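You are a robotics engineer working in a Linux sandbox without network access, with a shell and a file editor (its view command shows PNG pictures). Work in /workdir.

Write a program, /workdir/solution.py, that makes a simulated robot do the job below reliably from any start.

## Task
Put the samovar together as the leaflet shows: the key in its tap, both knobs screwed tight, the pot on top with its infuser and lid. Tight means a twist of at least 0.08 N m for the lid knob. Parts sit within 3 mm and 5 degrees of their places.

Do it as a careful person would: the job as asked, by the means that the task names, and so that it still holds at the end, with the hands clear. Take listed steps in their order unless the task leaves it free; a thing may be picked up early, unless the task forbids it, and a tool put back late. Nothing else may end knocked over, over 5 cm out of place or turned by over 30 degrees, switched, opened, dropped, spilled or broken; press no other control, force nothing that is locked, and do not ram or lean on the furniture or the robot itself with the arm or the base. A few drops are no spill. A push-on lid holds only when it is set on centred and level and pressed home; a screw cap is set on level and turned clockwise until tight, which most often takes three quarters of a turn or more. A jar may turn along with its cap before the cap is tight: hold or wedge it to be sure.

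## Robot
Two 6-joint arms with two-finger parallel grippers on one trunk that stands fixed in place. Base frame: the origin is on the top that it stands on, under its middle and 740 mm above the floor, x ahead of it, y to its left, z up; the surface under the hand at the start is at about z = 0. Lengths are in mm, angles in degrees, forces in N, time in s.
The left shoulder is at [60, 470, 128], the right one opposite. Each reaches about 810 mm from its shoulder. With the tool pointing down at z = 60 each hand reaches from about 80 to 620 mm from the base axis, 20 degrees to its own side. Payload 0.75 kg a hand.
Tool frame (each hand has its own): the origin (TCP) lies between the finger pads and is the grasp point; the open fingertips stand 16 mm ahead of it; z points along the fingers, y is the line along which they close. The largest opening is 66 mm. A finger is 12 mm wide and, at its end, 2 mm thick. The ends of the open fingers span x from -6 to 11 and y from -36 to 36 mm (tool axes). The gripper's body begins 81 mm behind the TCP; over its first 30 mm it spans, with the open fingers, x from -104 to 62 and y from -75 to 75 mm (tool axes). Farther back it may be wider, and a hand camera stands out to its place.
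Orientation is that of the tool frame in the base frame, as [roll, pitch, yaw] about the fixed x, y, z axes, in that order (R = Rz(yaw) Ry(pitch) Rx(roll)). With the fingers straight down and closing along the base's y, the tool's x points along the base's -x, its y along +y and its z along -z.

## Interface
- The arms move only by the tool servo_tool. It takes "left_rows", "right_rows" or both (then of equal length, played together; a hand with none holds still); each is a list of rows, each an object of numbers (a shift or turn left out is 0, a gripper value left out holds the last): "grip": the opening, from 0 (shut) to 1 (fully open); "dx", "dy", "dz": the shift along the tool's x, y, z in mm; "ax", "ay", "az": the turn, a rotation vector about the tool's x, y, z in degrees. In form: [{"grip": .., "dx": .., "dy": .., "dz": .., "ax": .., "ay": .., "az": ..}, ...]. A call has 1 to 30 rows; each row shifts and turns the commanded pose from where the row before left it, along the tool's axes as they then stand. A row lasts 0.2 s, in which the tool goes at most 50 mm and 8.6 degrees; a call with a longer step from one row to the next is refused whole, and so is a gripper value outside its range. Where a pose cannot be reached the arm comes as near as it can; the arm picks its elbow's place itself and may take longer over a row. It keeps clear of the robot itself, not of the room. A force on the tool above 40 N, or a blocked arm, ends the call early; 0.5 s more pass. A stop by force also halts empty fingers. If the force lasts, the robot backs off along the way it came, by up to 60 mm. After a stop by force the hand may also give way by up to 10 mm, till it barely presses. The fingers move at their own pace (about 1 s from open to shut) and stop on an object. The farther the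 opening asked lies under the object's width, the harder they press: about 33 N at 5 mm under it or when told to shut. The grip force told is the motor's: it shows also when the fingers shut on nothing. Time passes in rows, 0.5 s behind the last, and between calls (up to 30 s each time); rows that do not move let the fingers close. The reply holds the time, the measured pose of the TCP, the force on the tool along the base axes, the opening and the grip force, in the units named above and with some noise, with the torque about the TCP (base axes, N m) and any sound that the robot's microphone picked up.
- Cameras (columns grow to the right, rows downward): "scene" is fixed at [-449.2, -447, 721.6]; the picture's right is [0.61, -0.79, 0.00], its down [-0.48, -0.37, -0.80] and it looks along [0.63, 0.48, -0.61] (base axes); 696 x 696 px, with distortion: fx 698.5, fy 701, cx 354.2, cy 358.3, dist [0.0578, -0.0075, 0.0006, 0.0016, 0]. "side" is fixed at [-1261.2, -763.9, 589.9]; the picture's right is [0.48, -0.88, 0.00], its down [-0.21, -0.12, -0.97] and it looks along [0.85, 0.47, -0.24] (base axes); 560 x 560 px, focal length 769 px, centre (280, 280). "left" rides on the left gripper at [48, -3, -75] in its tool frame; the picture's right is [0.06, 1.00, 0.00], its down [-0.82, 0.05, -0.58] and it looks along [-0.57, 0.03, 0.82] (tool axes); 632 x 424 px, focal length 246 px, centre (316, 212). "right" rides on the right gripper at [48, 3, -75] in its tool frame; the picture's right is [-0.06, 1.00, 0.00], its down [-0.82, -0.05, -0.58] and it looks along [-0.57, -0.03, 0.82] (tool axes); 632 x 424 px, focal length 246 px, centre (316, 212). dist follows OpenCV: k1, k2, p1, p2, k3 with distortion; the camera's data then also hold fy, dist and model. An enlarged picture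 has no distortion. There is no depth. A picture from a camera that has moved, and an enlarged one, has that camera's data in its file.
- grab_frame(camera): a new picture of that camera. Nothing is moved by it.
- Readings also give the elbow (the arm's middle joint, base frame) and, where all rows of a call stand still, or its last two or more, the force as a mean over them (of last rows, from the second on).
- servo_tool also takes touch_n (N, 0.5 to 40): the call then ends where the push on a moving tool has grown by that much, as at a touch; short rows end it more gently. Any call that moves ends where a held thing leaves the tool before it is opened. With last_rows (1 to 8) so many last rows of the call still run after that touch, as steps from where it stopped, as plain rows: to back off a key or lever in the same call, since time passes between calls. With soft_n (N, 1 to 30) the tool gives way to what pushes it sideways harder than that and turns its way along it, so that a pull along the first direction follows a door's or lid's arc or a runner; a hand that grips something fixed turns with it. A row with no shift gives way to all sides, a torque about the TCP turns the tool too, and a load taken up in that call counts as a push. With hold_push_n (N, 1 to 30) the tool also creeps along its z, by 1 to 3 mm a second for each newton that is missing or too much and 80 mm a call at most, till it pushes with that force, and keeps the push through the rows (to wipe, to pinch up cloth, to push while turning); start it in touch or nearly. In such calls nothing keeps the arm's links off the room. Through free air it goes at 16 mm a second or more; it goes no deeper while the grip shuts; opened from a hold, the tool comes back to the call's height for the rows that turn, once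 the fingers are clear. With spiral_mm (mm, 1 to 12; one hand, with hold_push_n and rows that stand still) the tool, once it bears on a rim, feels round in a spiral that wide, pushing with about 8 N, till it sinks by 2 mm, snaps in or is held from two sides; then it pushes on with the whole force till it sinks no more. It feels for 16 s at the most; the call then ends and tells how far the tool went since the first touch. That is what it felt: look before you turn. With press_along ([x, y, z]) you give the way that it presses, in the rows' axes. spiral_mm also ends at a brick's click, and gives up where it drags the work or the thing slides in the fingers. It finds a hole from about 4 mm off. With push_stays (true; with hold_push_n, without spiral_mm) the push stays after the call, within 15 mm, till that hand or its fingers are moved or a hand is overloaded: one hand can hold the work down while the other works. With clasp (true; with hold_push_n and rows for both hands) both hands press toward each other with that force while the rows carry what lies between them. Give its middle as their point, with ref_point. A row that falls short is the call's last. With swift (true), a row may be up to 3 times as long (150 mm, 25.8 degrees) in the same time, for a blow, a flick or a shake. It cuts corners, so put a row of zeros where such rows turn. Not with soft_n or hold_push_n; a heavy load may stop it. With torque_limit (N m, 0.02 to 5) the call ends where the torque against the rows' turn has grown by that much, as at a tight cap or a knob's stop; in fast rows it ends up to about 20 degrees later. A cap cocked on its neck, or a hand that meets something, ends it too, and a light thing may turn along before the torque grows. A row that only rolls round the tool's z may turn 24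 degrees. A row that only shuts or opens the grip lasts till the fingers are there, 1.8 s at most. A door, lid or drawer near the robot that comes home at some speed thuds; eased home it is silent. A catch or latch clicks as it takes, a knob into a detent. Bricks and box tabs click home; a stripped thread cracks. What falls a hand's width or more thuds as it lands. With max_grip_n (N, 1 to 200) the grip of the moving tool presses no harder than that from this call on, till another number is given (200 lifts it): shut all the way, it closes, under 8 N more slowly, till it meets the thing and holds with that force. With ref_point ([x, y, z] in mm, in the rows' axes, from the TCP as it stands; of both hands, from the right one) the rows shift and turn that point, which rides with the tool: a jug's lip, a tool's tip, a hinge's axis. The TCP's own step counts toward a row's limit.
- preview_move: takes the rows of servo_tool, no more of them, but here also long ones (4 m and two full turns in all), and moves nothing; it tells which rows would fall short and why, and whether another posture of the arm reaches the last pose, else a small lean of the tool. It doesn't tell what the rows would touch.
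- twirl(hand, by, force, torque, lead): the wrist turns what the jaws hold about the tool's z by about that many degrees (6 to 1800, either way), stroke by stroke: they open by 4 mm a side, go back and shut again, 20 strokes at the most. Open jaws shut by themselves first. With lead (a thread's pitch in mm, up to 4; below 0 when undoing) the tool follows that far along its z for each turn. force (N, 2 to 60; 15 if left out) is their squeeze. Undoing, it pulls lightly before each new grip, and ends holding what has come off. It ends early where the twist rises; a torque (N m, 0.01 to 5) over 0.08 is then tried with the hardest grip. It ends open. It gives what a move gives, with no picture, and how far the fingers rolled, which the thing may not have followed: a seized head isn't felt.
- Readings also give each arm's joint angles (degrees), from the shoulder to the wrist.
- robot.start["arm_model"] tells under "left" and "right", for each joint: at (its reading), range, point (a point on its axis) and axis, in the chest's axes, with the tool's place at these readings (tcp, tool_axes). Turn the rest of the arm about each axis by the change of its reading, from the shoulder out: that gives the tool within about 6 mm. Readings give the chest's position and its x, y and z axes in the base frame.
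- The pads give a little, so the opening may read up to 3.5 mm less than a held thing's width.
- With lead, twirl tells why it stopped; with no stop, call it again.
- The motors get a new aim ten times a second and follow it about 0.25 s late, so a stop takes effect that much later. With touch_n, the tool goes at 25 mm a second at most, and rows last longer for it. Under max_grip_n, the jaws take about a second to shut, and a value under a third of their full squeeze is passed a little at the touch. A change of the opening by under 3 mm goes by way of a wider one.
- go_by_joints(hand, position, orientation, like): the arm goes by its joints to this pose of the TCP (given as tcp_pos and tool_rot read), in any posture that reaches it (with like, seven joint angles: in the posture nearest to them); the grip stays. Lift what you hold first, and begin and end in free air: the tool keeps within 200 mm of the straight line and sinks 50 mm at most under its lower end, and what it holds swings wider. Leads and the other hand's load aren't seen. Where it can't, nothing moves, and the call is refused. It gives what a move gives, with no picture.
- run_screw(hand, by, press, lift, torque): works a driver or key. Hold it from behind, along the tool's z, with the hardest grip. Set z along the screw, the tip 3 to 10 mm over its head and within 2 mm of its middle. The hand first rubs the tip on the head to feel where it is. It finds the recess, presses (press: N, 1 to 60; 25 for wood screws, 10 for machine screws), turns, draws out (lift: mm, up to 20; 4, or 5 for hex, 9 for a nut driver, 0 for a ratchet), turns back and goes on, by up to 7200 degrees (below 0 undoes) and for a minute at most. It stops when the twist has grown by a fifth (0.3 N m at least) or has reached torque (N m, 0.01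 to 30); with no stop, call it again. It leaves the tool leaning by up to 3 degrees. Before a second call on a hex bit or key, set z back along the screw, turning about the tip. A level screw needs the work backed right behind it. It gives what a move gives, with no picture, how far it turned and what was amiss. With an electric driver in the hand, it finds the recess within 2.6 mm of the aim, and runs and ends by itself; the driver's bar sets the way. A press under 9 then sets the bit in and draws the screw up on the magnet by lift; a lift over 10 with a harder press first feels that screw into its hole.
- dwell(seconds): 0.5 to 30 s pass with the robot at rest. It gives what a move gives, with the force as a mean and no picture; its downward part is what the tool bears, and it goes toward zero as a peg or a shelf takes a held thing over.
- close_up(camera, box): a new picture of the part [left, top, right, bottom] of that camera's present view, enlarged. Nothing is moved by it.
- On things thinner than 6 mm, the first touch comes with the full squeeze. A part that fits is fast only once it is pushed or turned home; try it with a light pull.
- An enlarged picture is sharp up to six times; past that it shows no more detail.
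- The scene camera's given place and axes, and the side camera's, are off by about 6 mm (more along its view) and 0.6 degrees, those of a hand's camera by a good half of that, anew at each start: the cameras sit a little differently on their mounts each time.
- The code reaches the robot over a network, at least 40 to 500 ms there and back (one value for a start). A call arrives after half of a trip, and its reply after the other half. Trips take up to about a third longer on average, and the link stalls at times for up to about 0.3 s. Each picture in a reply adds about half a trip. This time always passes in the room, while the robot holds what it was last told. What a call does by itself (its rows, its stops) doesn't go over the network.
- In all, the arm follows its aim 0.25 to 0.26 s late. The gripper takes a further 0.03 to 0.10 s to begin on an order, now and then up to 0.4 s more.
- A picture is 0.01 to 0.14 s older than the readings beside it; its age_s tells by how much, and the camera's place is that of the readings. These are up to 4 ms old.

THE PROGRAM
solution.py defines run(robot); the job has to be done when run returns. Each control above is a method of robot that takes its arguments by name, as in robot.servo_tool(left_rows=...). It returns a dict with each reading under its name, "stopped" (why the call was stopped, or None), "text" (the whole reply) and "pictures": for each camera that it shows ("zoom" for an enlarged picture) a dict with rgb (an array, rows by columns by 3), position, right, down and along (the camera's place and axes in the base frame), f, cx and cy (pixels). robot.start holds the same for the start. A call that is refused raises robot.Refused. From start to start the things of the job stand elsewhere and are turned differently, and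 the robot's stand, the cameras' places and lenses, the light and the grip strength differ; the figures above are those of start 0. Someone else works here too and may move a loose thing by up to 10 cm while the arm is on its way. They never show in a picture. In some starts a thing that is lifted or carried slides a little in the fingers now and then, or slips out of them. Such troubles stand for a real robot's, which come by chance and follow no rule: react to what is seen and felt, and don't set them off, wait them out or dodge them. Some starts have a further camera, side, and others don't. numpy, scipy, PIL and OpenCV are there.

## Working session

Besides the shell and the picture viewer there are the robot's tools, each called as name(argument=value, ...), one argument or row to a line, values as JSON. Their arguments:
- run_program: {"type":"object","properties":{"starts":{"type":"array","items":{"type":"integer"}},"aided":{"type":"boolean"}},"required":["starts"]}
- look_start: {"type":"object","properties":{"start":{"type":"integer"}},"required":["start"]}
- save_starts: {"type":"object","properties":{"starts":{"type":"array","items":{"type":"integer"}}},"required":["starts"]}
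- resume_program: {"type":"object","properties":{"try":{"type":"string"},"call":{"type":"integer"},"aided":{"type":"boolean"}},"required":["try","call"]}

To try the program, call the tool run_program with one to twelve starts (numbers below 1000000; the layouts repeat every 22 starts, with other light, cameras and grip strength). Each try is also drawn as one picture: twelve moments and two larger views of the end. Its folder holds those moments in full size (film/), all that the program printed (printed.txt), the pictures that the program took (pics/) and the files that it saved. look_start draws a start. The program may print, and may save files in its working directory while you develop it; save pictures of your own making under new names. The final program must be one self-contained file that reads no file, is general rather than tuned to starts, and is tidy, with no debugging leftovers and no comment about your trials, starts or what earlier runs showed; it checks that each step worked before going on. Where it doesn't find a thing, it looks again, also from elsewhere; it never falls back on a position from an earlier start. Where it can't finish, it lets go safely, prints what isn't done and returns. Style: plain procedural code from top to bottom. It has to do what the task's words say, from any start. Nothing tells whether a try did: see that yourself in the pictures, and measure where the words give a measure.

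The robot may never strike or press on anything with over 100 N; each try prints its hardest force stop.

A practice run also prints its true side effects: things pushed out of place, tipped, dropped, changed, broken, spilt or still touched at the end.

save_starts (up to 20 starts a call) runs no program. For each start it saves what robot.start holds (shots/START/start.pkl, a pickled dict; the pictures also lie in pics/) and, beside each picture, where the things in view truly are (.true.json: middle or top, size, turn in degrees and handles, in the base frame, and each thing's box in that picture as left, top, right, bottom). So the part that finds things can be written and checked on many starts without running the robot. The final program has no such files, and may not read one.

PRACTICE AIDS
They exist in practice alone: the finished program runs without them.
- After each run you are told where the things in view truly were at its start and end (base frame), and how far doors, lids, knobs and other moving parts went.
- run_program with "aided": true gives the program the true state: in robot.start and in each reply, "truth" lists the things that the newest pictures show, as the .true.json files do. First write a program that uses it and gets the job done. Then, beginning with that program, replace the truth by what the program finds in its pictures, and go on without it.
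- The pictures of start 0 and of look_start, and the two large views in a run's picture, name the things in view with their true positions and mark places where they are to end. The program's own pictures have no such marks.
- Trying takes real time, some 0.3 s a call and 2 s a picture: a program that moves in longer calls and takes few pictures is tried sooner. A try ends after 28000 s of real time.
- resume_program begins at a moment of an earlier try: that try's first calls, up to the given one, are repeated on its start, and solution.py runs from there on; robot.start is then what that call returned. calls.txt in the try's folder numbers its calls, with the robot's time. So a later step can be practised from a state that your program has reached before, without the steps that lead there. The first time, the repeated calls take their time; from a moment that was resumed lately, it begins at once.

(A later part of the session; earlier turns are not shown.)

```bash
cd /workdir; cat p/6_moving.py
```

```text
# ---------------------------------------------------------------- keeping clear

FULL_GAP = 66.3
# Upright cylinders round the trunk, and the fence that keeps the hands off the standing leaflet.
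TRUNK = [(0, 0, 55, 0, 60), (0, 0, 42, 60, 120), (-25, 0, 40, 120, 250), (-75, 0, 55, 250, 800)]
FENCE_X, FENCE_SLOPE, FENCE_TOP = 365, 0.35, 280


def finger_points(gap):
    sections = [(z, -1.4 - 0.36 * (16 - z), 8.2 + 0.2 * (16 - z), 0.1 * (16 - z), 2.4 + 0.43 * (16 - z))
                for z in (16, 8, 0, -10, -22, -35, -50, -65)]
    return np.array([(x, side * (gap / 2 + y), z) for z, x0, x1, y0, y1 in sections
                     for x in (x0, (x0 + x1) / 2, x1) for y in (y0, y1) for side in (1, -1)])


HAND_POINTS = np.array([(x, y, z) for x in (-45, -10, 30, 62) for y in (-75, -38, 0, 38, 75) for z in (-81, -125)]
                       + [(x, y, z) for x in (-104, -75) for y in (-35, 0, 35) for z in (-81, -125)]
                       + [(x, y, -66) for x in (40, 60) for y in (-12, 12)], float)


def link_points(frames):
    """Middles of balls, 40 mm in radius, that cover the upper arm, the forearm and the wrist."""
    shoulder, elbow, wrist, tool = [frames[i][:3, 3] for i in (1, 2, 4, 5)]
    return np.r_[np.linspace(shoulder, elbow, 7), np.linspace(elbow, wrist, 7)[1:], [0.7 * wrist + 0.3 * tool]]


def bulk_at(name, T):
    if lean(T) > FALLEN:
        corners, middle = moved(T, corners_of(name)), moved(T, middle_of(name)[0])[:2]
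        return [(*middle, np.linalg.norm(corners[:, :2] - middle, axis=1).max(), *np.sort(corners[:, 2])[[0, -1]])]
    return [(*moved(T, (x, y, foot))[:2], r, T[2, 3] + foot, T[2, 3] + top)
            for x, y, r, foot, top in PARTS[name]['bulk']]


def obstacles(cell, hand, but=()):
    """Upright cylinders round all that a hand has to avoid."""
    found = TRUNK + [(*cell[h]['shoulder'][:2], 90, 0, 130) for h in HANDS]
    for name in parts_known(cell):
        if name not in but and not rides_on(cell, name, hand):
            found += bulk_at(name, where(cell, name))
    if 'body' not in cell['pose']:
        found.append((250, 0, 150, 0, 190))
    other = cell[OTHER[hand]]
    frames = arm_frames(other, other['joints'])
    found += [(x, y, 50, z - 50, z + 50) for x, y, z in link_points(frames)[3:]]
    points = moved(frames[-1], np.r_[HAND_POINTS[::3], finger_points(other['gap'])[::12]])
    return np.array(found + [(x, y, 28, z - 28, z + 28) for x, y, z in points])


def room_round(points, cylinders):
    """Least distance from the points to the cylinders, the table and the fence."""
    x, y, z = points.T[:, :, None]
    aside = np.hypot(x - cylinders[:, 0], y - cylinders[:, 1]) - cylinders[:, 2]
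    above = np.maximum(cylinders[:, 3] - z, z - cylinders[:, 4])
    apart = np.hypot(np.maximum(aside, 0), np.maximum(above, 0)) + np.minimum(np.maximum(aside, above), 0)
    fence = np.max([FENCE_X + FENCE_SLOPE * z - x, z - FENCE_TOP, -y], 0)
    return min(apart.min(initial=1e3), z.min() - TRAY_FLOOR, fence.min())


def held_points(cell, hand):
    """Points round what the hand holds, in the tool's frame."""
    rings = [moved(cell['pose'][name], ring(r, z, 16) + (x, y, 0))
             for name in parts_known(cell) if cell['parent'][name] == hand
             for x, y, r, foot, top in PARTS[name]['bulk'] for z in (foot, top)]
    return np.vstack([np.zeros((0, 3)), *rings])


def joints_for(cell, hand, T):
    """The joint readings at which the tool truly is at T."""
    return arm_joints(cell[hand], inv(cell['pose'][hand + ' stand']) @ T) - cell[hand]['error']


def ease(cell, hand, joints):
    """How far, in degrees, a posture is from the joints' limits and from where the waist must swing."""
    reach = LINKS[1] * np.sin(np.radians(joints[1])) + LINKS[2] * np.sin(np.radians(joints[1] + joints[2]))
    return min((joints - LOWEST).min(), (HIGHEST - joints).min(), (reach - 65) / 3)


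def room(cell, hand, joints, points, cylinders):
    """Clearance of the arm, the hand and further points that ride with the tool."""
    frames = [cell['pose'][hand + ' stand'] @ frame for frame in arm_frames(cell[hand], joints + cell[hand]['error'])]
    links, body = link_points(frames), moved(frames[-1], np.r_[HAND_POINTS, points])
    own = (np.linalg.norm(body[:, None] - links[:5], axis=2) - (82, 70, 60, 55, 55)).min()
    foot = np.linalg.norm(arm_frames(cell[hand], joints)[-1][:2, 3] - cell[hand]['shoulder'][:2]) - 110
    return min(room_round(body, cylinders), room_round(links[5:], cylinders) - 40, own, foot)


# ---------------------------------------------------------------- moving

SLACK = np.array([0.15, 1.0, 0.4, 0.15, 0.2, 0.15])  # what a joint's command loses where it turns back


def note_reply(cell, reply):
    cell['reply'] = reply
    for hand in HANDS:
        note_joints(cell, hand, read_tool(reply, hand))
        cell[hand]['gap'] = reply[hand + '_finger_gap']


def drive(cell, hand, postures, **options):
    """Commands the arm through these joint readings, one a row; True if a torque limit ended it."""
    arm = cell[hand]
    for first in range(0, len(postures), 30):
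        rows = []
        for joints in postures[first:first + 30]:
            T = arm_frames(arm, joints)[-1]
            rows.append(dict(zip(('dx', 'dy', 'dz', 'ax', 'ay', 'az'), between(arm['command'], T).tolist())))
            arm['way'] = np.clip(arm['way'] + 2 * (joints - arm_joints(arm, arm['command'])) / SLACK, -1, 1)
            arm['command'] = T
        reply = cell['robot'].servo_tool(**{hand + '_rows': rows}, **options)
        note_reply(cell, reply)
        if reply['stopped'] or 'out of reach' in reply['text']:
            arm['command'] = read_tool(reply, hand)
            if 'torque_limit' in options and 'torque' in (reply['stopped'] or ''):
                return True
            short = re.findall(r'short by ([\d.]+) mm and ([\d.]+) degrees', reply['text'])
            if reply['stopped'] or np.array(short or 99, float).max() > 8:
                raise RuntimeError(reply['stopped'] or 'a pose was out of reach')
    return False


def set_gap(cell, hand, gap):
    rows = [dict(grip=float(np.clip(gap / FULL_GAP, 0, 1))), {}]
    note_reply(cell, cell['robot'].servo_tool(**{hand + '_rows': rows}))


def paced(arm, corners, speed):
    """Postures, one a row, along straight stretches in joint space, easing in and out."""
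    fine = np.vstack([np.linspace(a, b, 30) for a, b in zip(corners, corners[1:])])
    tools = [arm_frames(arm, joints)[-1] for joints in fine]
    steps = np.array([between(A, B) for A, B in zip(tools, tools[1:])])
    cost = np.max([np.linalg.norm(steps[:, :3], axis=1) / speed, np.linalg.norm(steps[:, 3:], axis=1) / 7,
                   abs(np.diff(fine, axis=0)).max(1) / 9], 0)
    done = np.r_[0, np.cumsum(cost + 1e-9)]
    count = int(done[-1]) + 4
    pace = np.minimum(np.minimum(np.arange(count) + 1, count - np.arange(count)), 3)
    marks = np.cumsum(pace) / pace.sum() * done[-1]
    return list(np.array([np.interp(marks, done, column) for column in fine.T]).T)


def travel(cell, hand, goal):
    """Goes to a tool pose through free air, by a detour if the direct way is not clear."""
    arm, cylinders = cell[hand], obstacles(cell, hand)
    load = held_points(cell, hand)
    points = np.r_[finger_points(arm['gap']), load]
    start, end = arm['joints'], joints_for(cell, hand, goal)
    ends = [room(cell, hand, joints, points, cylinders) for joints in (start, end)]

    def clear(a, b):
        for joints in np.linspace(a, b, int(abs(b - a).max() / 2.5) + 2)[1:]:
            wanted = min([22] + [e - 2 + abs(joints - q).max() for e, q in zip(ends, (start, end))])
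            if room(cell, hand, joints, points, cylinders) < wanted:
                return False
        return True

    rng = np.random.default_rng(0)
    raised = [[joints_for(cell, hand, pose((0, 0, up)) @ T) for up in (40, 80, 130, 200)]
              for T in (where(cell, hand), goal)]
    routes = [[]] + [[q] for q in raised[0] + raised[1]] + [[a, b] for a in raised[0] for b in raised[1]]
    routes += [[start + (end - start) * rng.uniform() + rng.normal(0, 1, 6) * (20, 25, 25, 15, 25, 15)]
               for _ in range(300)]
    routes = [[start, *route, end] for route in routes if all(ease(cell, hand, q) > -3 for q in route)]
    for route in sorted(routes, key=lambda r: np.linalg.norm(np.diff(r, axis=0) * (2, 2, 2, 1, 1, 0.5), axis=1).sum()):
        if all(clear(a, b) for a, b in zip(route, route[1:])):
            route[0] = arm_joints(arm, arm['command'])
            drive(cell, hand, paced(arm, route, 25 if len(load) else 40) + [end] * 3)
            return
    raise RuntimeError('no clear way')


def slack_for(arm, step):
    """What must be added to a step of the joints' commands to overcome their friction."""
    return SLACK / 2 * (np.sign(step) - arm['way']) * np.minimum(abs(step) / 0.2, 1)


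def glide(cell, hand, goal, speed=8):
    """Goes to a tool pose in a straight line, keeping the lead that the command has over the joints."""
    arm, T = cell[hand], where(cell, hand)
    twist = between(T, goal)
    count = int(max(np.linalg.norm(twist[:3]) / speed, np.linalg.norm(twist[3:]) / 3)) + 1
    path = [joints_for(cell, hand, twisted(T, twist * (k + 1) / count)) for k in range(count)]
    if ease(cell, hand, path[-1]) < -6:
        raise RuntimeError('a pose was out of reach')
    lead = arm_joints(arm, arm['command']) - arm['joints'] + slack_for(arm, path[-1] - arm['joints'])
    drive(cell, hand, [joints + lead for joints in path + path[-1:] * 2])


def steer(cell, hand, miss, point):
    """One small step that moves a frame riding with the tool by a twist, sparing joints that would turn back."""
    arm = cell[hand]
    weight = np.array([1, 1, 1, 1.5, 1.5, 1.2])
    slopes = weight[:, None] * (adjoint(inv(point)) @ arm_slopes(arm_frames(arm, arm['joints'] + arm['error'])))
    damping = np.full(6, 0.3)
    for _ in range(2):
        step = np.linalg.solve(slopes.T @ slopes + np.diag(damping), slopes.T @ (weight * miss))
        damping = 0.3 + 3 * (SLACK * (np.sign(step) - arm['way'])) ** 2
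    step, before = step * (abs(step) > 0.025), arm['joints']
    drive(cell, hand, [arm_joints(arm, arm['command']) + np.clip(step + slack_for(arm, step), -2.5, 2.5)] * 3)
    arm['way'] = np.where((arm['joints'] - before) * np.sign(step) > 0.08, np.sign(step), arm['way'])


def settle(cell, hand, goal, point, within=0.6, along=1.5):
    """Steers till a frame riding with the tool is at the goal; along its z it may be farther off."""
    for _ in range(10):
        miss = between(where(cell, hand) @ point, goal)
        if np.hypot(*miss[:2]) < within and abs(miss[2]) < along and np.linalg.norm(miss[3:]) < 1.2:
            return
        miss[2] -= np.clip(miss[2], -along / 2, along / 2)
        steer(cell, hand, 0.75 * miss, point)


def vantage(cell, hand, target, distance, sights, bearing=0, keep_off=()):
    """A free tool pose whose camera sees a point past the fingers, as near to the wishes as can be.

    sights are angles from straight down, the best first; bearing turns the view away from the arm's own line.
    """
    arm, cylinders = cell[hand], np.array([*obstacles(cell, hand), *keep_off])
    points = np.r_[finger_points(FULL_GAP), held_points(cell, hand)]
    outward = np.degrees(np.arctan2(*(np.asarray(target) - arm['shoulder'])[1::-1]))
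    best, best_merit = None, -np.inf
    for rank, sight in enumerate(sights):
        for aside in range(-90, 91, 15):
            for farther in (0, 30, 60):
                spot_in_tool = arm['mount'][:3, 3] + (distance + farther) * rot((0, -12, 0))[:, 2]
                T = pointing(target, outward + bearing + aside, sight - 12) @ pose(-spot_in_tool)
                joints = joints_for(cell, hand, T)
                margin = min(ease(cell, hand, joints) - 2, room(cell, hand, joints, points, cylinders) - 25)
                merit = min(margin, 10) - 4 * rank - abs(aside) / 6 - farther / 6
                if margin > 0 and merit > best_merit:
                    best, best_merit = T, merit
    return best


def park(cell, hand):
    goal = pointing((210, 300 * SIDE[hand], 260), -48 * SIDE[hand], 0)
    if abs(joints_for(cell, hand, goal) - cell[hand]['joints']).max() > 4:
        travel(cell, hand, goal)
```

```bash
cd /workdir; cat p/7_job.py
```

```text
# ---------------------------------------------------------------- finding the parts

LOOSE = dict(left=('lid', 'key', 'left knob', 'right knob'), right=('pot', 'crown', 'pot lid', 'infuser'))
# Points on the left side of the table that are looked at in turn; those on the right mirror them.
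SURVEY = [(170, 255), (75, 295), (70, 200), (250, 210), (190, 350), (140, 130), (300, 320), (300, 130), (0, 300)]


def survey(cell, hand, names):
    """Looks at place after place on the hand's side till these parts are found."""
    for x, y in SURVEY:
        if all(name in cell['pose'] for name in names) and cell[hand]['measured']:
            return
        goal = vantage(cell, hand, (x, y * SIDE[hand], 0), 250, (10, 0, 20, -10, 30))
        if goal is not None:
            park(cell, OTHER[hand])
            travel(cell, hand, goal)
            cell[hand]['measured'] = cell[hand]['measured'] or look_at_fingers(cell, hand)
            spot(cell, hand, names)


def find_part(cell, name):
    """Searches the part's own side of the table and, if need be, the other one."""
    hand = 'left' if name in LOOSE['left'] else 'right'
    survey(cell, hand, LOOSE[hand])
    survey(cell, OTHER[hand], [name])
    if name not in cell['pose']:
        raise RuntimeError('it was not found')


def find_body(cell, hands):
    """Finds the samovar and its tap from above."""
    for x, y in ((250, 10), (200, 60), (300, -60), (200, -60), (300, 60)):
        for hand in hands:
            park(cell, OTHER[hand])
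            goal = vantage(cell, hand, (x, y, 150), 290, (25, 35, 45))
            if goal is None:
                continue
            travel(cell, hand, goal)
            spot(cell, hand, ['body'])
            if 'body' in cell['pose']:
                if 'tap' not in cell['pose']:
                    set_thing(cell, 'tap', 'body', pose(PARTS['tap']['seat']), spread(0.4, 0.7, 0.7, 0.2, 0.2, 0.2))
                if look(cell, hand, 'tap'):
                    return
                forget(cell, 'body')
    raise RuntimeError('the samovar was not found')


def measure_body(cell, hands):
    """Finds the samovar and looks at it from several sides, which also shows the errors of the arms' readings."""
    find_body(cell, hands)
    for hand in hands:
        park(cell, OTHER[hand])
        for bearing in (-30, 30):
            goal = vantage(cell, hand, moved(where(cell, 'body'), (0, -20, 120)), 250, (30, 40, 50), bearing)
            if goal is not None:
                travel(cell, hand, goal)
                for name in ('body', 'tap'):
                    look(cell, hand, name)


def look_round(cell, hand, name):
    """Makes sure that the neighbours of a loose part still stand where they were."""
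    near = [other for other in LOOSE[hand] if other != name and cell['parent'].get(other, 'unknown') is None
            and share_visible(cell, hand, other) > 0.6]
    picture = photo(cell, hand) if near else None
    gone = [other for other in near
            if match_part(cell, hand, picture, other)[0] < GOOD_FIT and not look(cell, hand, other)]
    for other in gone:
        forget(cell, other)
    if gone:
        raise RuntimeError('things beside it have been moved')


# ---------------------------------------------------------------- gripping

def nearer_hand(cell, name):
    return min(HANDS, key=lambda hand: np.linalg.norm(where(cell, name)[:3, 3] - cell[hand]['shoulder']))


def open_gap(name):
    return min(PARTS[name]['width'] + (9 if 'knob' in name else 14), FULL_GAP)


def grip_merit(cell, hand, name, T, grip, rise, cylinders):
    """How well a grip suits a part at T, going straight up and backing off: clear of things, easy for the joints."""
    fingers, own, merit = finger_points(open_gap(name)), np.array(bulk_at(name, T)), np.inf
    for tool in (T @ grip, pose((0, 0, rise)) @ T @ grip, T @ grip @ pose((0, 0, -55))):
        joints = joints_for(cell, hand, tool)
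        margin = ease(cell, hand, joints)
        if margin < 0:
            return -np.inf
        space = min(room(cell, hand, joints, fingers, cylinders), room_round(moved(tool, HAND_POINTS), own))
        merit = min(merit, min(margin, 25) / 2.5 + min(space, 18) - 10 * max(4 - space, 0)
                    - abs(joints[3]) / 12 - abs(joints[5]) / 60)
    return merit


def plan_grip(cell, hand, name):
    """The tool's pose in the part's frame that suits both the part's present place and its seat best."""
    part, here, seat = PARTS[name], where(cell, name), seat_of(cell, name)
    cylinders = obstacles(cell, hand, [name])
    azimuths = (90, 270) if name == 'key' else range(0, 360, 15)
    best, best_merit = None, -30
    for tilt in part['tilts']:
        for point in {part['grip'], (part['grip'][0], -part['grip'][1], part['grip'][2])}:
            grips = [pose(turn=(0, 0, a)) @ pointing(point, 0, tilt) @ pose(np.negative(part['pad'])) for a in azimuths]
            picks, places = [[grip_merit(cell, hand, name, T, grip, rise, cylinders) for grip in grips]
                             for T, rise in ((here, 45), (seat, part['entry'] + 25))]
            for grip, pick, place in zip(grips, picks, places):
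                place = place if part['symmetry'] == 360 else max(places)
                merit = min(pick, place) + 0.3 * (pick + place) - max(tilt, -2 * tilt) / 6
                merit -= 15 * sum(np.linalg.norm(between(here @ grip, tool)) < 9 for tool in cell['failed'])
                if merit > best_merit:
                    best, best_merit = grip, merit
    if best is None:
        raise RuntimeError('no grip is in reach')
    return best


def plan_turn(cell, hand, name, seat):
    """Of the headings that the held part may have on a seat, the one that suits the hand best."""
    part, cylinders, grip = PARTS[name], obstacles(cell, hand), inv(cell['pose'][name])
    turns = [pose(turn=(0, 0, angle)) for angle in range(0, 360, part['symmetry'] or 10)]
    merits = [grip_merit(cell, hand, name, seat @ turn, grip, part['entry'] + 25, cylinders) for turn in turns]
    return turns[np.argmax(merits)] if max(merits) > -45 else None


def holds(cell, hand, name):
    return abs(cell[hand]['gap'] - PARTS[name]['width'] + 1) < 3.5


def must_see(cell, hand, name):
    """Measures a part again, and gives up the place of a loose one if it has gone."""
    if look(cell, hand, name) is False:
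        if cell['parent'][name] is None:
            forget(cell, name)
        raise RuntimeError('it is no longer where it was')


def take_hold(cell, hand, name, grip):
    """Closes in on a part, looking at it on the way, and shuts the fingers on it."""
    tool = pose()
    park(cell, OTHER[hand])
    cell['failed'].append(where(cell, name) @ grip)
    travel(cell, hand, where(cell, name) @ grip @ pose((0, 0, -55)))
    set_gap(cell, hand, open_gap(name))
    must_see(cell, hand, name)
    if cell['parent'][name] is None:
        look_round(cell, hand, name)
    settle(cell, hand, where(cell, name) @ grip @ pose((0, 0, -45)), tool, 2, 10)
    cell['task'] = hand, name
    glide(cell, hand, where(cell, name) @ grip @ pose((0, 0, -22)))
    must_see(cell, hand, name)
    settle(cell, hand, where(cell, name) @ grip @ pose((0, 0, -18)), tool, 1.2, 6)
    glide(cell, hand, where(cell, name) @ grip @ pose((0, 0, -3)), 5)
    settle(cell, hand, where(cell, name) @ grip, tool, 0.7, 0.9)
    if np.linalg.norm(between(where(cell, hand), where(cell, name) @ grip)[:3]) > 5:
        raise RuntimeError('the fingers did not get to it')
    set_gap(cell, hand, 0)
    if not holds(cell, hand, name):
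        raise RuntimeError('the grip missed')
    cell['failed'].pop()


def pick_up(cell, name):
    """Finds a part, grips it, lifts it and measures how it sits in the fingers."""
    find_part(cell, name)
    hand = nearer_hand(cell, name)
    park(cell, OTHER[hand])
    take_hold(cell, hand, name, plan_grip(cell, hand, name))
    if cell['parent'][name] is None:
        cell['home'][name] = where(cell, name)
        if name == 'key':
            set_thing(cell, 'holder', None, where(cell, name), spread(1, 1, 0.3, 0, 0, 0))
    hand_over(cell, name, hand, held_doubt(name, 1))
    glide(cell, hand, pose((0, 0, 45)) @ where(cell, hand), 6)
    loosen(cell, hand, spread(0.02, 0.2, 0.2, 0.1, 0.2, 0.1))
    measure_load(cell, hand, name)


def measure_load(cell, hand, name):
    """Measures the part in the hand, allowing more and more for its having slid."""
    for scale in (0.3, 2, 4):
        loosen(cell, name, held_doubt(name, scale))
        if holds(cell, hand, name) and look(cell, hand, name):
            return
    raise RuntimeError('it is not seen in the hand')


# ---------------------------------------------------------------- setting down

def upright(T):
    return pose(T[:3, 3], (0, 0, heading(T)))


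def seat_of(cell, name):
    """A part's place on its support: upright, with the samovar's heading, and as near its axis as may be."""
    part, body = PARTS[name], where(cell, 'body')
    place = moved(where(cell, part['support']), part['seat'])
    inward = (body[:3, 3] - place) * (1, 1, 0)
    return pose(place + unit(inward) * min(np.linalg.norm(inward), part.get('play', 0)), (0, 0, heading(body)))


def release_height(cell, name):
    """How far over its seat a part is let go: where the thread begins, or where the fingertips meet the pot."""
    if name == 'infuser':
        tips = moved(inv(cell['pose'][name]), [(x, 0, 16) for x in (-1.4, 8.2)])
        return max(PARTS[name]['entry'] - tips[:, 2].min(), 0)
    return THREAD * ('knob' in name)


def lower(cell, hand, name, seat):
    """Lowers the part along its seat's axis till it rests on something; returns its height over the seat."""
    point, heights, pushes = cell['pose'][name], [], []
    for _ in range(70):
        miss = between(where(cell, hand) @ point, seat)
        heights.append(-miss[2])
        pushes.append(cell['reply'][hand + '_mean force'][2])
        stalled = sum(height - heights[-1] < 1.2 for height in heights[:-1])
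        push = pushes[-1] - max(np.median(pushes), 2)
        if heights[-1] < -1.5 or stalled > (2 if heights[-1] < 1.5 else 4 if push > 0 else 8) or (stalled and push > 5):
            break
        miss *= 0.6
        miss[2] = -2
        steer(cell, hand, miss, point)
    return heights[-1]


def look_at_stack(cell, eye, name, enough):
    """Measures the two parts that bear a part."""
    support = PARTS[name]['support']
    return [look(cell, eye, below, enough) for below in (support, PARTS[support].get('support')) if below]


def bring_home(cell, hand, name, turn):
    """Carries the held part over its seat and lowers it till it rests there."""
    entry = PARTS[name]['entry']

    def seat(up):
        return pose((0, 0, up)) @ seat_of(cell, name) @ turn

    def measure():
        measure_load(cell, hand, name)
        seen = look_at_stack(cell, OTHER[hand], name, 0.4) + look_at_stack(cell, hand, name, 0.3)
        if False in seen and True not in seen:
            forget(cell, 'body')
            raise RuntimeError('the samovar is no longer where it was')
        look(cell, OTHER[hand], name, 0.45)

    travel(cell, hand, seat(entry + 25) @ inv(cell['pose'][name]))
    for _ in range(3):
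        measure()
        settle(cell, hand, seat(entry + 18), cell['pose'][name], 2, 8)
        glide(cell, hand, seat(entry + 7) @ inv(cell['pose'][name]), 4)
        measure()
        settle(cell, hand, seat(entry + 5), cell['pose'][name], 0.6, 2.5)
        height = lower(cell, hand, name, seat(release_height(cell, name)))
        loosen(cell, 'body', spread(0.5, 0.5, 0, 0, 0, 0.2))
        if height < (5 if name == 'infuser' else 2.5):
            return
        glide(cell, hand, seat(entry + 20) @ inv(cell['pose'][name]), 4)
        loosen(cell, hand, PLAY / 4)
    raise RuntimeError('it did not go into its place')


def let_go(cell, hand, name):
    set_gap(cell, hand, open_gap(name))
    glide(cell, hand, where(cell, hand) @ pose((0, 0, -55)), 6)
    cell['task'] = None


def put_back(cell, hand, name):
    """Sets a held part down where it was taken from."""
    if name == 'key':
        home = where(cell, 'holder')
    else:
        home = cell['home'][name]
    home = home @ (pose() if (turn := plan_turn(cell, hand, name, home)) is None else turn)
    park(cell, OTHER[hand])
    travel(cell, hand, pose((0, 0, 40)) @ home @ inv(cell['pose'][name]))
    if name == 'key' and look(cell, hand, 'holder'):
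        home[:3, 3] = where(cell, 'holder')[:3, 3]
    settle(cell, hand, pose((0, 0, 30)) @ home, cell['pose'][name], 0.8, 5)
    lower(cell, hand, name, pose((0, 0, -4)) @ home)
    hand_over(cell, name, None, held_doubt(name, 2))
    let_go(cell, hand, name)


def watch(cell, hand, name, seat):
    """Brings the other hand to where its camera sees the part go onto its seat."""
    other = OTHER[hand]
    points = moved(seat @ inv(cell['pose'][name]), np.r_[HAND_POINTS[::3], [(0, 0, 0)]])
    keep_off = [(x, y, 45, z - 40, z + 110) for x, y, z in points] + bulk_at(name, pose((0, 0, 30)) @ seat)
    goal = vantage(cell, other, moved(seat, (0, 0, 15 + PARTS[name]['entry'])), 170 + PARTS[name]['size'],
                   (65, 55, 75, 45, 35), 0, keep_off)
    if goal is not None:
        travel(cell, other, goal)


def check_seat(cell, hand, name, seat):
    """Measures where a part has come to rest on its support, and whether that is its place."""
    part = PARTS[name]
    place = inv(where(cell, part['support'])) @ seat
    place = pose(place[:3, 3], (0, 0, heading(place) if part['symmetry'] else 0))
    set_thing(cell, name, part['support'], place, spread(2, 2, 2, 2, 2, 3 if part['symmetry'] else 0.01))
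    loosen(cell, hand, PLAY / 4)
    for eye in (hand, OTHER[hand]):
        look(cell, eye, part['support'], 0.4)
    if not any([look(cell, eye, name) for eye in (hand, OTHER[hand])]):
        loosen(cell, name, spread(3, 3, 6, 8, 8, 8 if part['symmetry'] else 0))
        if not any([look(cell, eye, name) for eye in (hand, OTHER[hand])]):
            forget(cell, name)
            raise RuntimeError('it is not seen in its place')
    off = between(place, cell['pose'][name])
    if np.linalg.norm(off[:3]) > 3 or np.linalg.norm(off[3:]) > 4.5:
        raise RuntimeError('it does not sit right')


def fit_part(cell, name):
    """Takes a part from where it is to its seat."""
    if cell['parent'].get(name) not in HANDS:
        pick_up(cell, name)
    hand = cell['parent'][name]
    turn = plan_turn(cell, hand, name, seat_of(cell, name))
    if turn is None:
        put_back(cell, hand, name)
        raise RuntimeError('it sat badly in the fingers')
    watch(cell, hand, name, seat_of(cell, name) @ turn)
    bring_home(cell, hand, name, turn)
    hand_over(cell, name, PARTS[name]['support'], np.zeros((6, 6)))
    let_go(cell, hand, name)
    check_seat(cell, hand, name, pose((0, 0, THREAD * ('knob' in name))) @ seat_of(cell, name) @ turn)


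# ---------------------------------------------------------------- screwing the knobs on

TIGHT = 0.145  # N m beyond the friction of a free turn; the task asks for 0.08
ROLL = np.eye(6)[5]
LID_SHIFT = spread(0.7, 0.7, 0.1, 0.1, 0.1, 2)


def twist_felt(cell, hand):
    return -np.dot(cell['reply'][hand + '_wrist_torque'], read_tool(cell['reply'], hand)[:3, 2])


def roll_on(cell, hand, pace, free):
    """Rolls the wrist clockwise to its limit, degree by degree where the twist rises; True once the knob is tight."""
    arm, careful, felt = cell[hand], 0, [0, 0]
    posture = arm_joints(arm, arm['command']) * (1 - ROLL)
    while arm['joints'][5] < HIGHEST[5] - 8 or (careful and arm['joints'][5] < HIGHEST[5]):
        roll = arm_joints(arm, arm['command'])[5]
        if careful:
            drive(cell, hand, [posture + (roll + 1) * ROLL] * 2)
            careful -= 1
            felt.append(twist_felt(cell, hand))
            if np.mean(felt[-3:]) > np.median(free) + TIGHT:
                return True
        else:
            angles = np.minimum(np.arange(roll + pace, HIGHEST[5] - 3 + pace, pace)[:29], HIGHEST[5] - 3)
            rows = [posture + angle * ROLL for angle in (*angles, angles[-1])]
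            if drive(cell, hand, rows, torque_limit=0.07) or twist_felt(cell, hand) > np.median(free) + 0.08:
                careful = 25
            else:
                free.append(twist_felt(cell, hand))
    return False


def bear_down(cell, hand, depth):
    """Commands the tool to this depth under where it is, which makes the soft arm press."""
    arm = cell[hand]
    lowered = pose((0, 0, read_tool(cell['reply'], hand)[2, 3] - depth - arm['command'][2, 3])) @ arm['command']
    drive(cell, hand, [np.r_[arm_joints(arm, lowered)[:5], arm['joints'][5]]] * 3)


def turn_stroke(cell, hand, pace, free):
    """One stroke of the wrist, pressing down so that the lid stays put; True once the knob is tight."""
    bear_down(cell, hand, 9)
    tight = roll_on(cell, hand, pace, free)
    bear_down(cell, hand, -2)
    return tight


def over_knob(cell, hand, name):
    """The upright tool pose on a knob with the wrist wound back as far as it goes."""
    grip = pointing(KNOB['grip'], 0, 0) @ pose((0, 0, -11))
    tools = [pose(where(cell, name)[:3, 3], (0, 0, turn)) @ grip for turn in range(0, 360, 5)]
    return min(tools, key=lambda tool: (joints_for(cell, hand, tool)[5] - LOWEST[5] - 4) % 360)


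def grip_again(cell, hand, name):
    """Opens, winds the wrist back, measures the knob and shuts on it again."""
    arm = cell[hand]
    set_gap(cell, hand, open_gap(name))
    joints = arm_joints(arm, arm['command'])
    wound = np.r_[joints[:5], joints_for(cell, hand, over_knob(cell, hand, name))[5]]
    drive(cell, hand, [*np.linspace(joints, wound, int(abs(wound - joints)[5] / 8) + 3), wound, wound])
    loosen(cell, hand, PLAY)
    loosen(cell, 'lid', LID_SHIFT / 4)
    loosen(cell, name, spread(0, 0, 0.7, 0, 0, 0))
    must_see(cell, hand, name)
    look(cell, hand, 'lid', 0.2)
    settle(cell, hand, over_knob(cell, hand, name), pose(), 1, 1.2)
    set_gap(cell, hand, 0)
    if not holds(cell, hand, name):
        raise RuntimeError('the grip missed')


def look_at_lid(cell, hand):
    """Measures the lid, its knobs and the samovar from one place above them."""
    goal = vantage(cell, hand, moved(where(cell, 'lid'), (0, -10, 0)), 215, (25, 15, 35))
    if goal is not None:
        travel(cell, hand, goal)
    loosen(cell, hand, PLAY)
    loosen(cell, 'lid', 2 * LID_SHIFT + spread(0, 0, 1, 1, 1, 4))
    for name in ('body', 'tap', 'left knob', 'right knob', 'lid'):
        if rides_on(cell, name, 'body'):
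            look(cell, hand, name, 0.25)


def screw_tight(cell, name):
    """Screws a knob that stands on its stud down, stroke by stroke, more slowly as it nears the lid."""
    if cell['parent'].get(name) != 'lid':
        fit_part(cell, name)
    hand, free = nearer_hand(cell, name), [0.04]
    set_thing(cell, name, 'lid', pose((0, 0, THREAD / 2)) @ pose(PARTS[name]['seat']), spread(0.3, 0.3, 2, 1, 1, 0.01))
    take_hold(cell, hand, name, inv(where(cell, name)) @ over_knob(cell, hand, name))
    for pace in (8, 8, 8, 5, 3, 3, 3, 3):
        if turn_stroke(cell, hand, pace, free):
            let_go(cell, hand, name)
            look_at_lid(cell, hand)
            check_seat(cell, hand, name, seat_of(cell, name))
            return
        grip_again(cell, hand, name)
    raise RuntimeError('it does not get tight')


def square_lid(cell, name):
    """Where the lid has turned along with a knob, turns it back by its chimney."""
    hand = max(HANDS, key=lambda hand: -abs(where(cell, hand)[1, 3] - where(cell, name)[1, 3]))
    for _ in range(3):
        if lean(cell['pose'][name]) > 3 or cell['parent'][name] != 'body':
            fit_part(cell, name)
            look_at_lid(cell, hand)
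        if abs(heading(cell['pose'][name])) < 2.2:
            return
        take_hold(cell, hand, name, plan_grip(cell, hand, name))
        point = inv(where(cell, hand)) @ where(cell, name)
        for _ in range(4):
            steer(cell, hand, between(where(cell, hand) @ point, seat_of(cell, name)) * (0.7, 0.7, 0, 0, 0, 0.8), point)
        set_thing(cell, name, 'body', pose(PARTS[name]['seat']), LID_SHIFT)
        let_go(cell, hand, name)
        look_at_lid(cell, hand)
    if abs(heading(cell['pose'][name])) > 4:
        raise RuntimeError('it stays turned')


# ---------------------------------------------------------------- the job

STEPS = [(fit_part, 'key'), (fit_part, 'lid'), (square_lid, 'lid'),
         (fit_part, 'left knob'), (screw_tight, 'left knob'), (square_lid, 'lid'),
         (fit_part, 'right knob'), (screw_tight, 'right knob'), (square_lid, 'lid'),
         (fit_part, 'crown'), (fit_part, 'pot'), (fit_part, 'infuser'), (fit_part, 'pot lid')]


def recover(cell):
    """After a mishap: keeps a part that is still held, else opens the hand and draws it back."""
    if cell['task'] is None:
        return
    hand, name = cell['task']
    loosen(cell, hand, PLAY)
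    if cell['parent'].get(name) == hand:
        set_gap(cell, hand, 0)
        if holds(cell, hand, name):
            return
        forget(cell, name)
    let_go(cell, hand, name)


def prepare(cell):
    """Finds whatever is not known: the parts on both sides, and the samovar."""
    for hand in HANDS:
        if not cell[hand]['measured']:
            park(cell, hand)
            survey(cell, hand, LOOSE[hand])
    if 'body' not in cell['pose']:
        measure_body(cell, [hand for hand in HANDS if not len(held_points(cell, hand))])


def attempt(cell, step, name, tries):
    """Does a step, recovering from its mishaps; True if it is done."""
    for _ in range(tries):
        try:
            recover(cell)
            step(cell, name)
            return True
        except (RuntimeError, cell['robot'].Refused) as trouble:
            print(f'{name}: {trouble}')
    return False


def withdraw(cell, hand):
    """Puts down whatever the hand holds and takes it out of the way."""
    for name in parts_known(cell):
        if cell['parent'][name] == hand:
            put_back(cell, hand, name)
    park(cell, hand)


def run(robot):
    cell, to_do = new_cell(robot), list(STEPS)

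    def next_step(cell, name):
        prepare(cell)
        to_do[0][0](cell, name)

    while to_do and attempt(cell, next_step, to_do[0][1], 5):
        del to_do[0]
    for hand in HANDS:
        attempt(cell, withdraw, hand, 3)
    if to_do:
        print('Not done:', ', '.join(dict.fromkeys(name for _, name in to_do)))
    else:
        print('The samovar is put together.')
```

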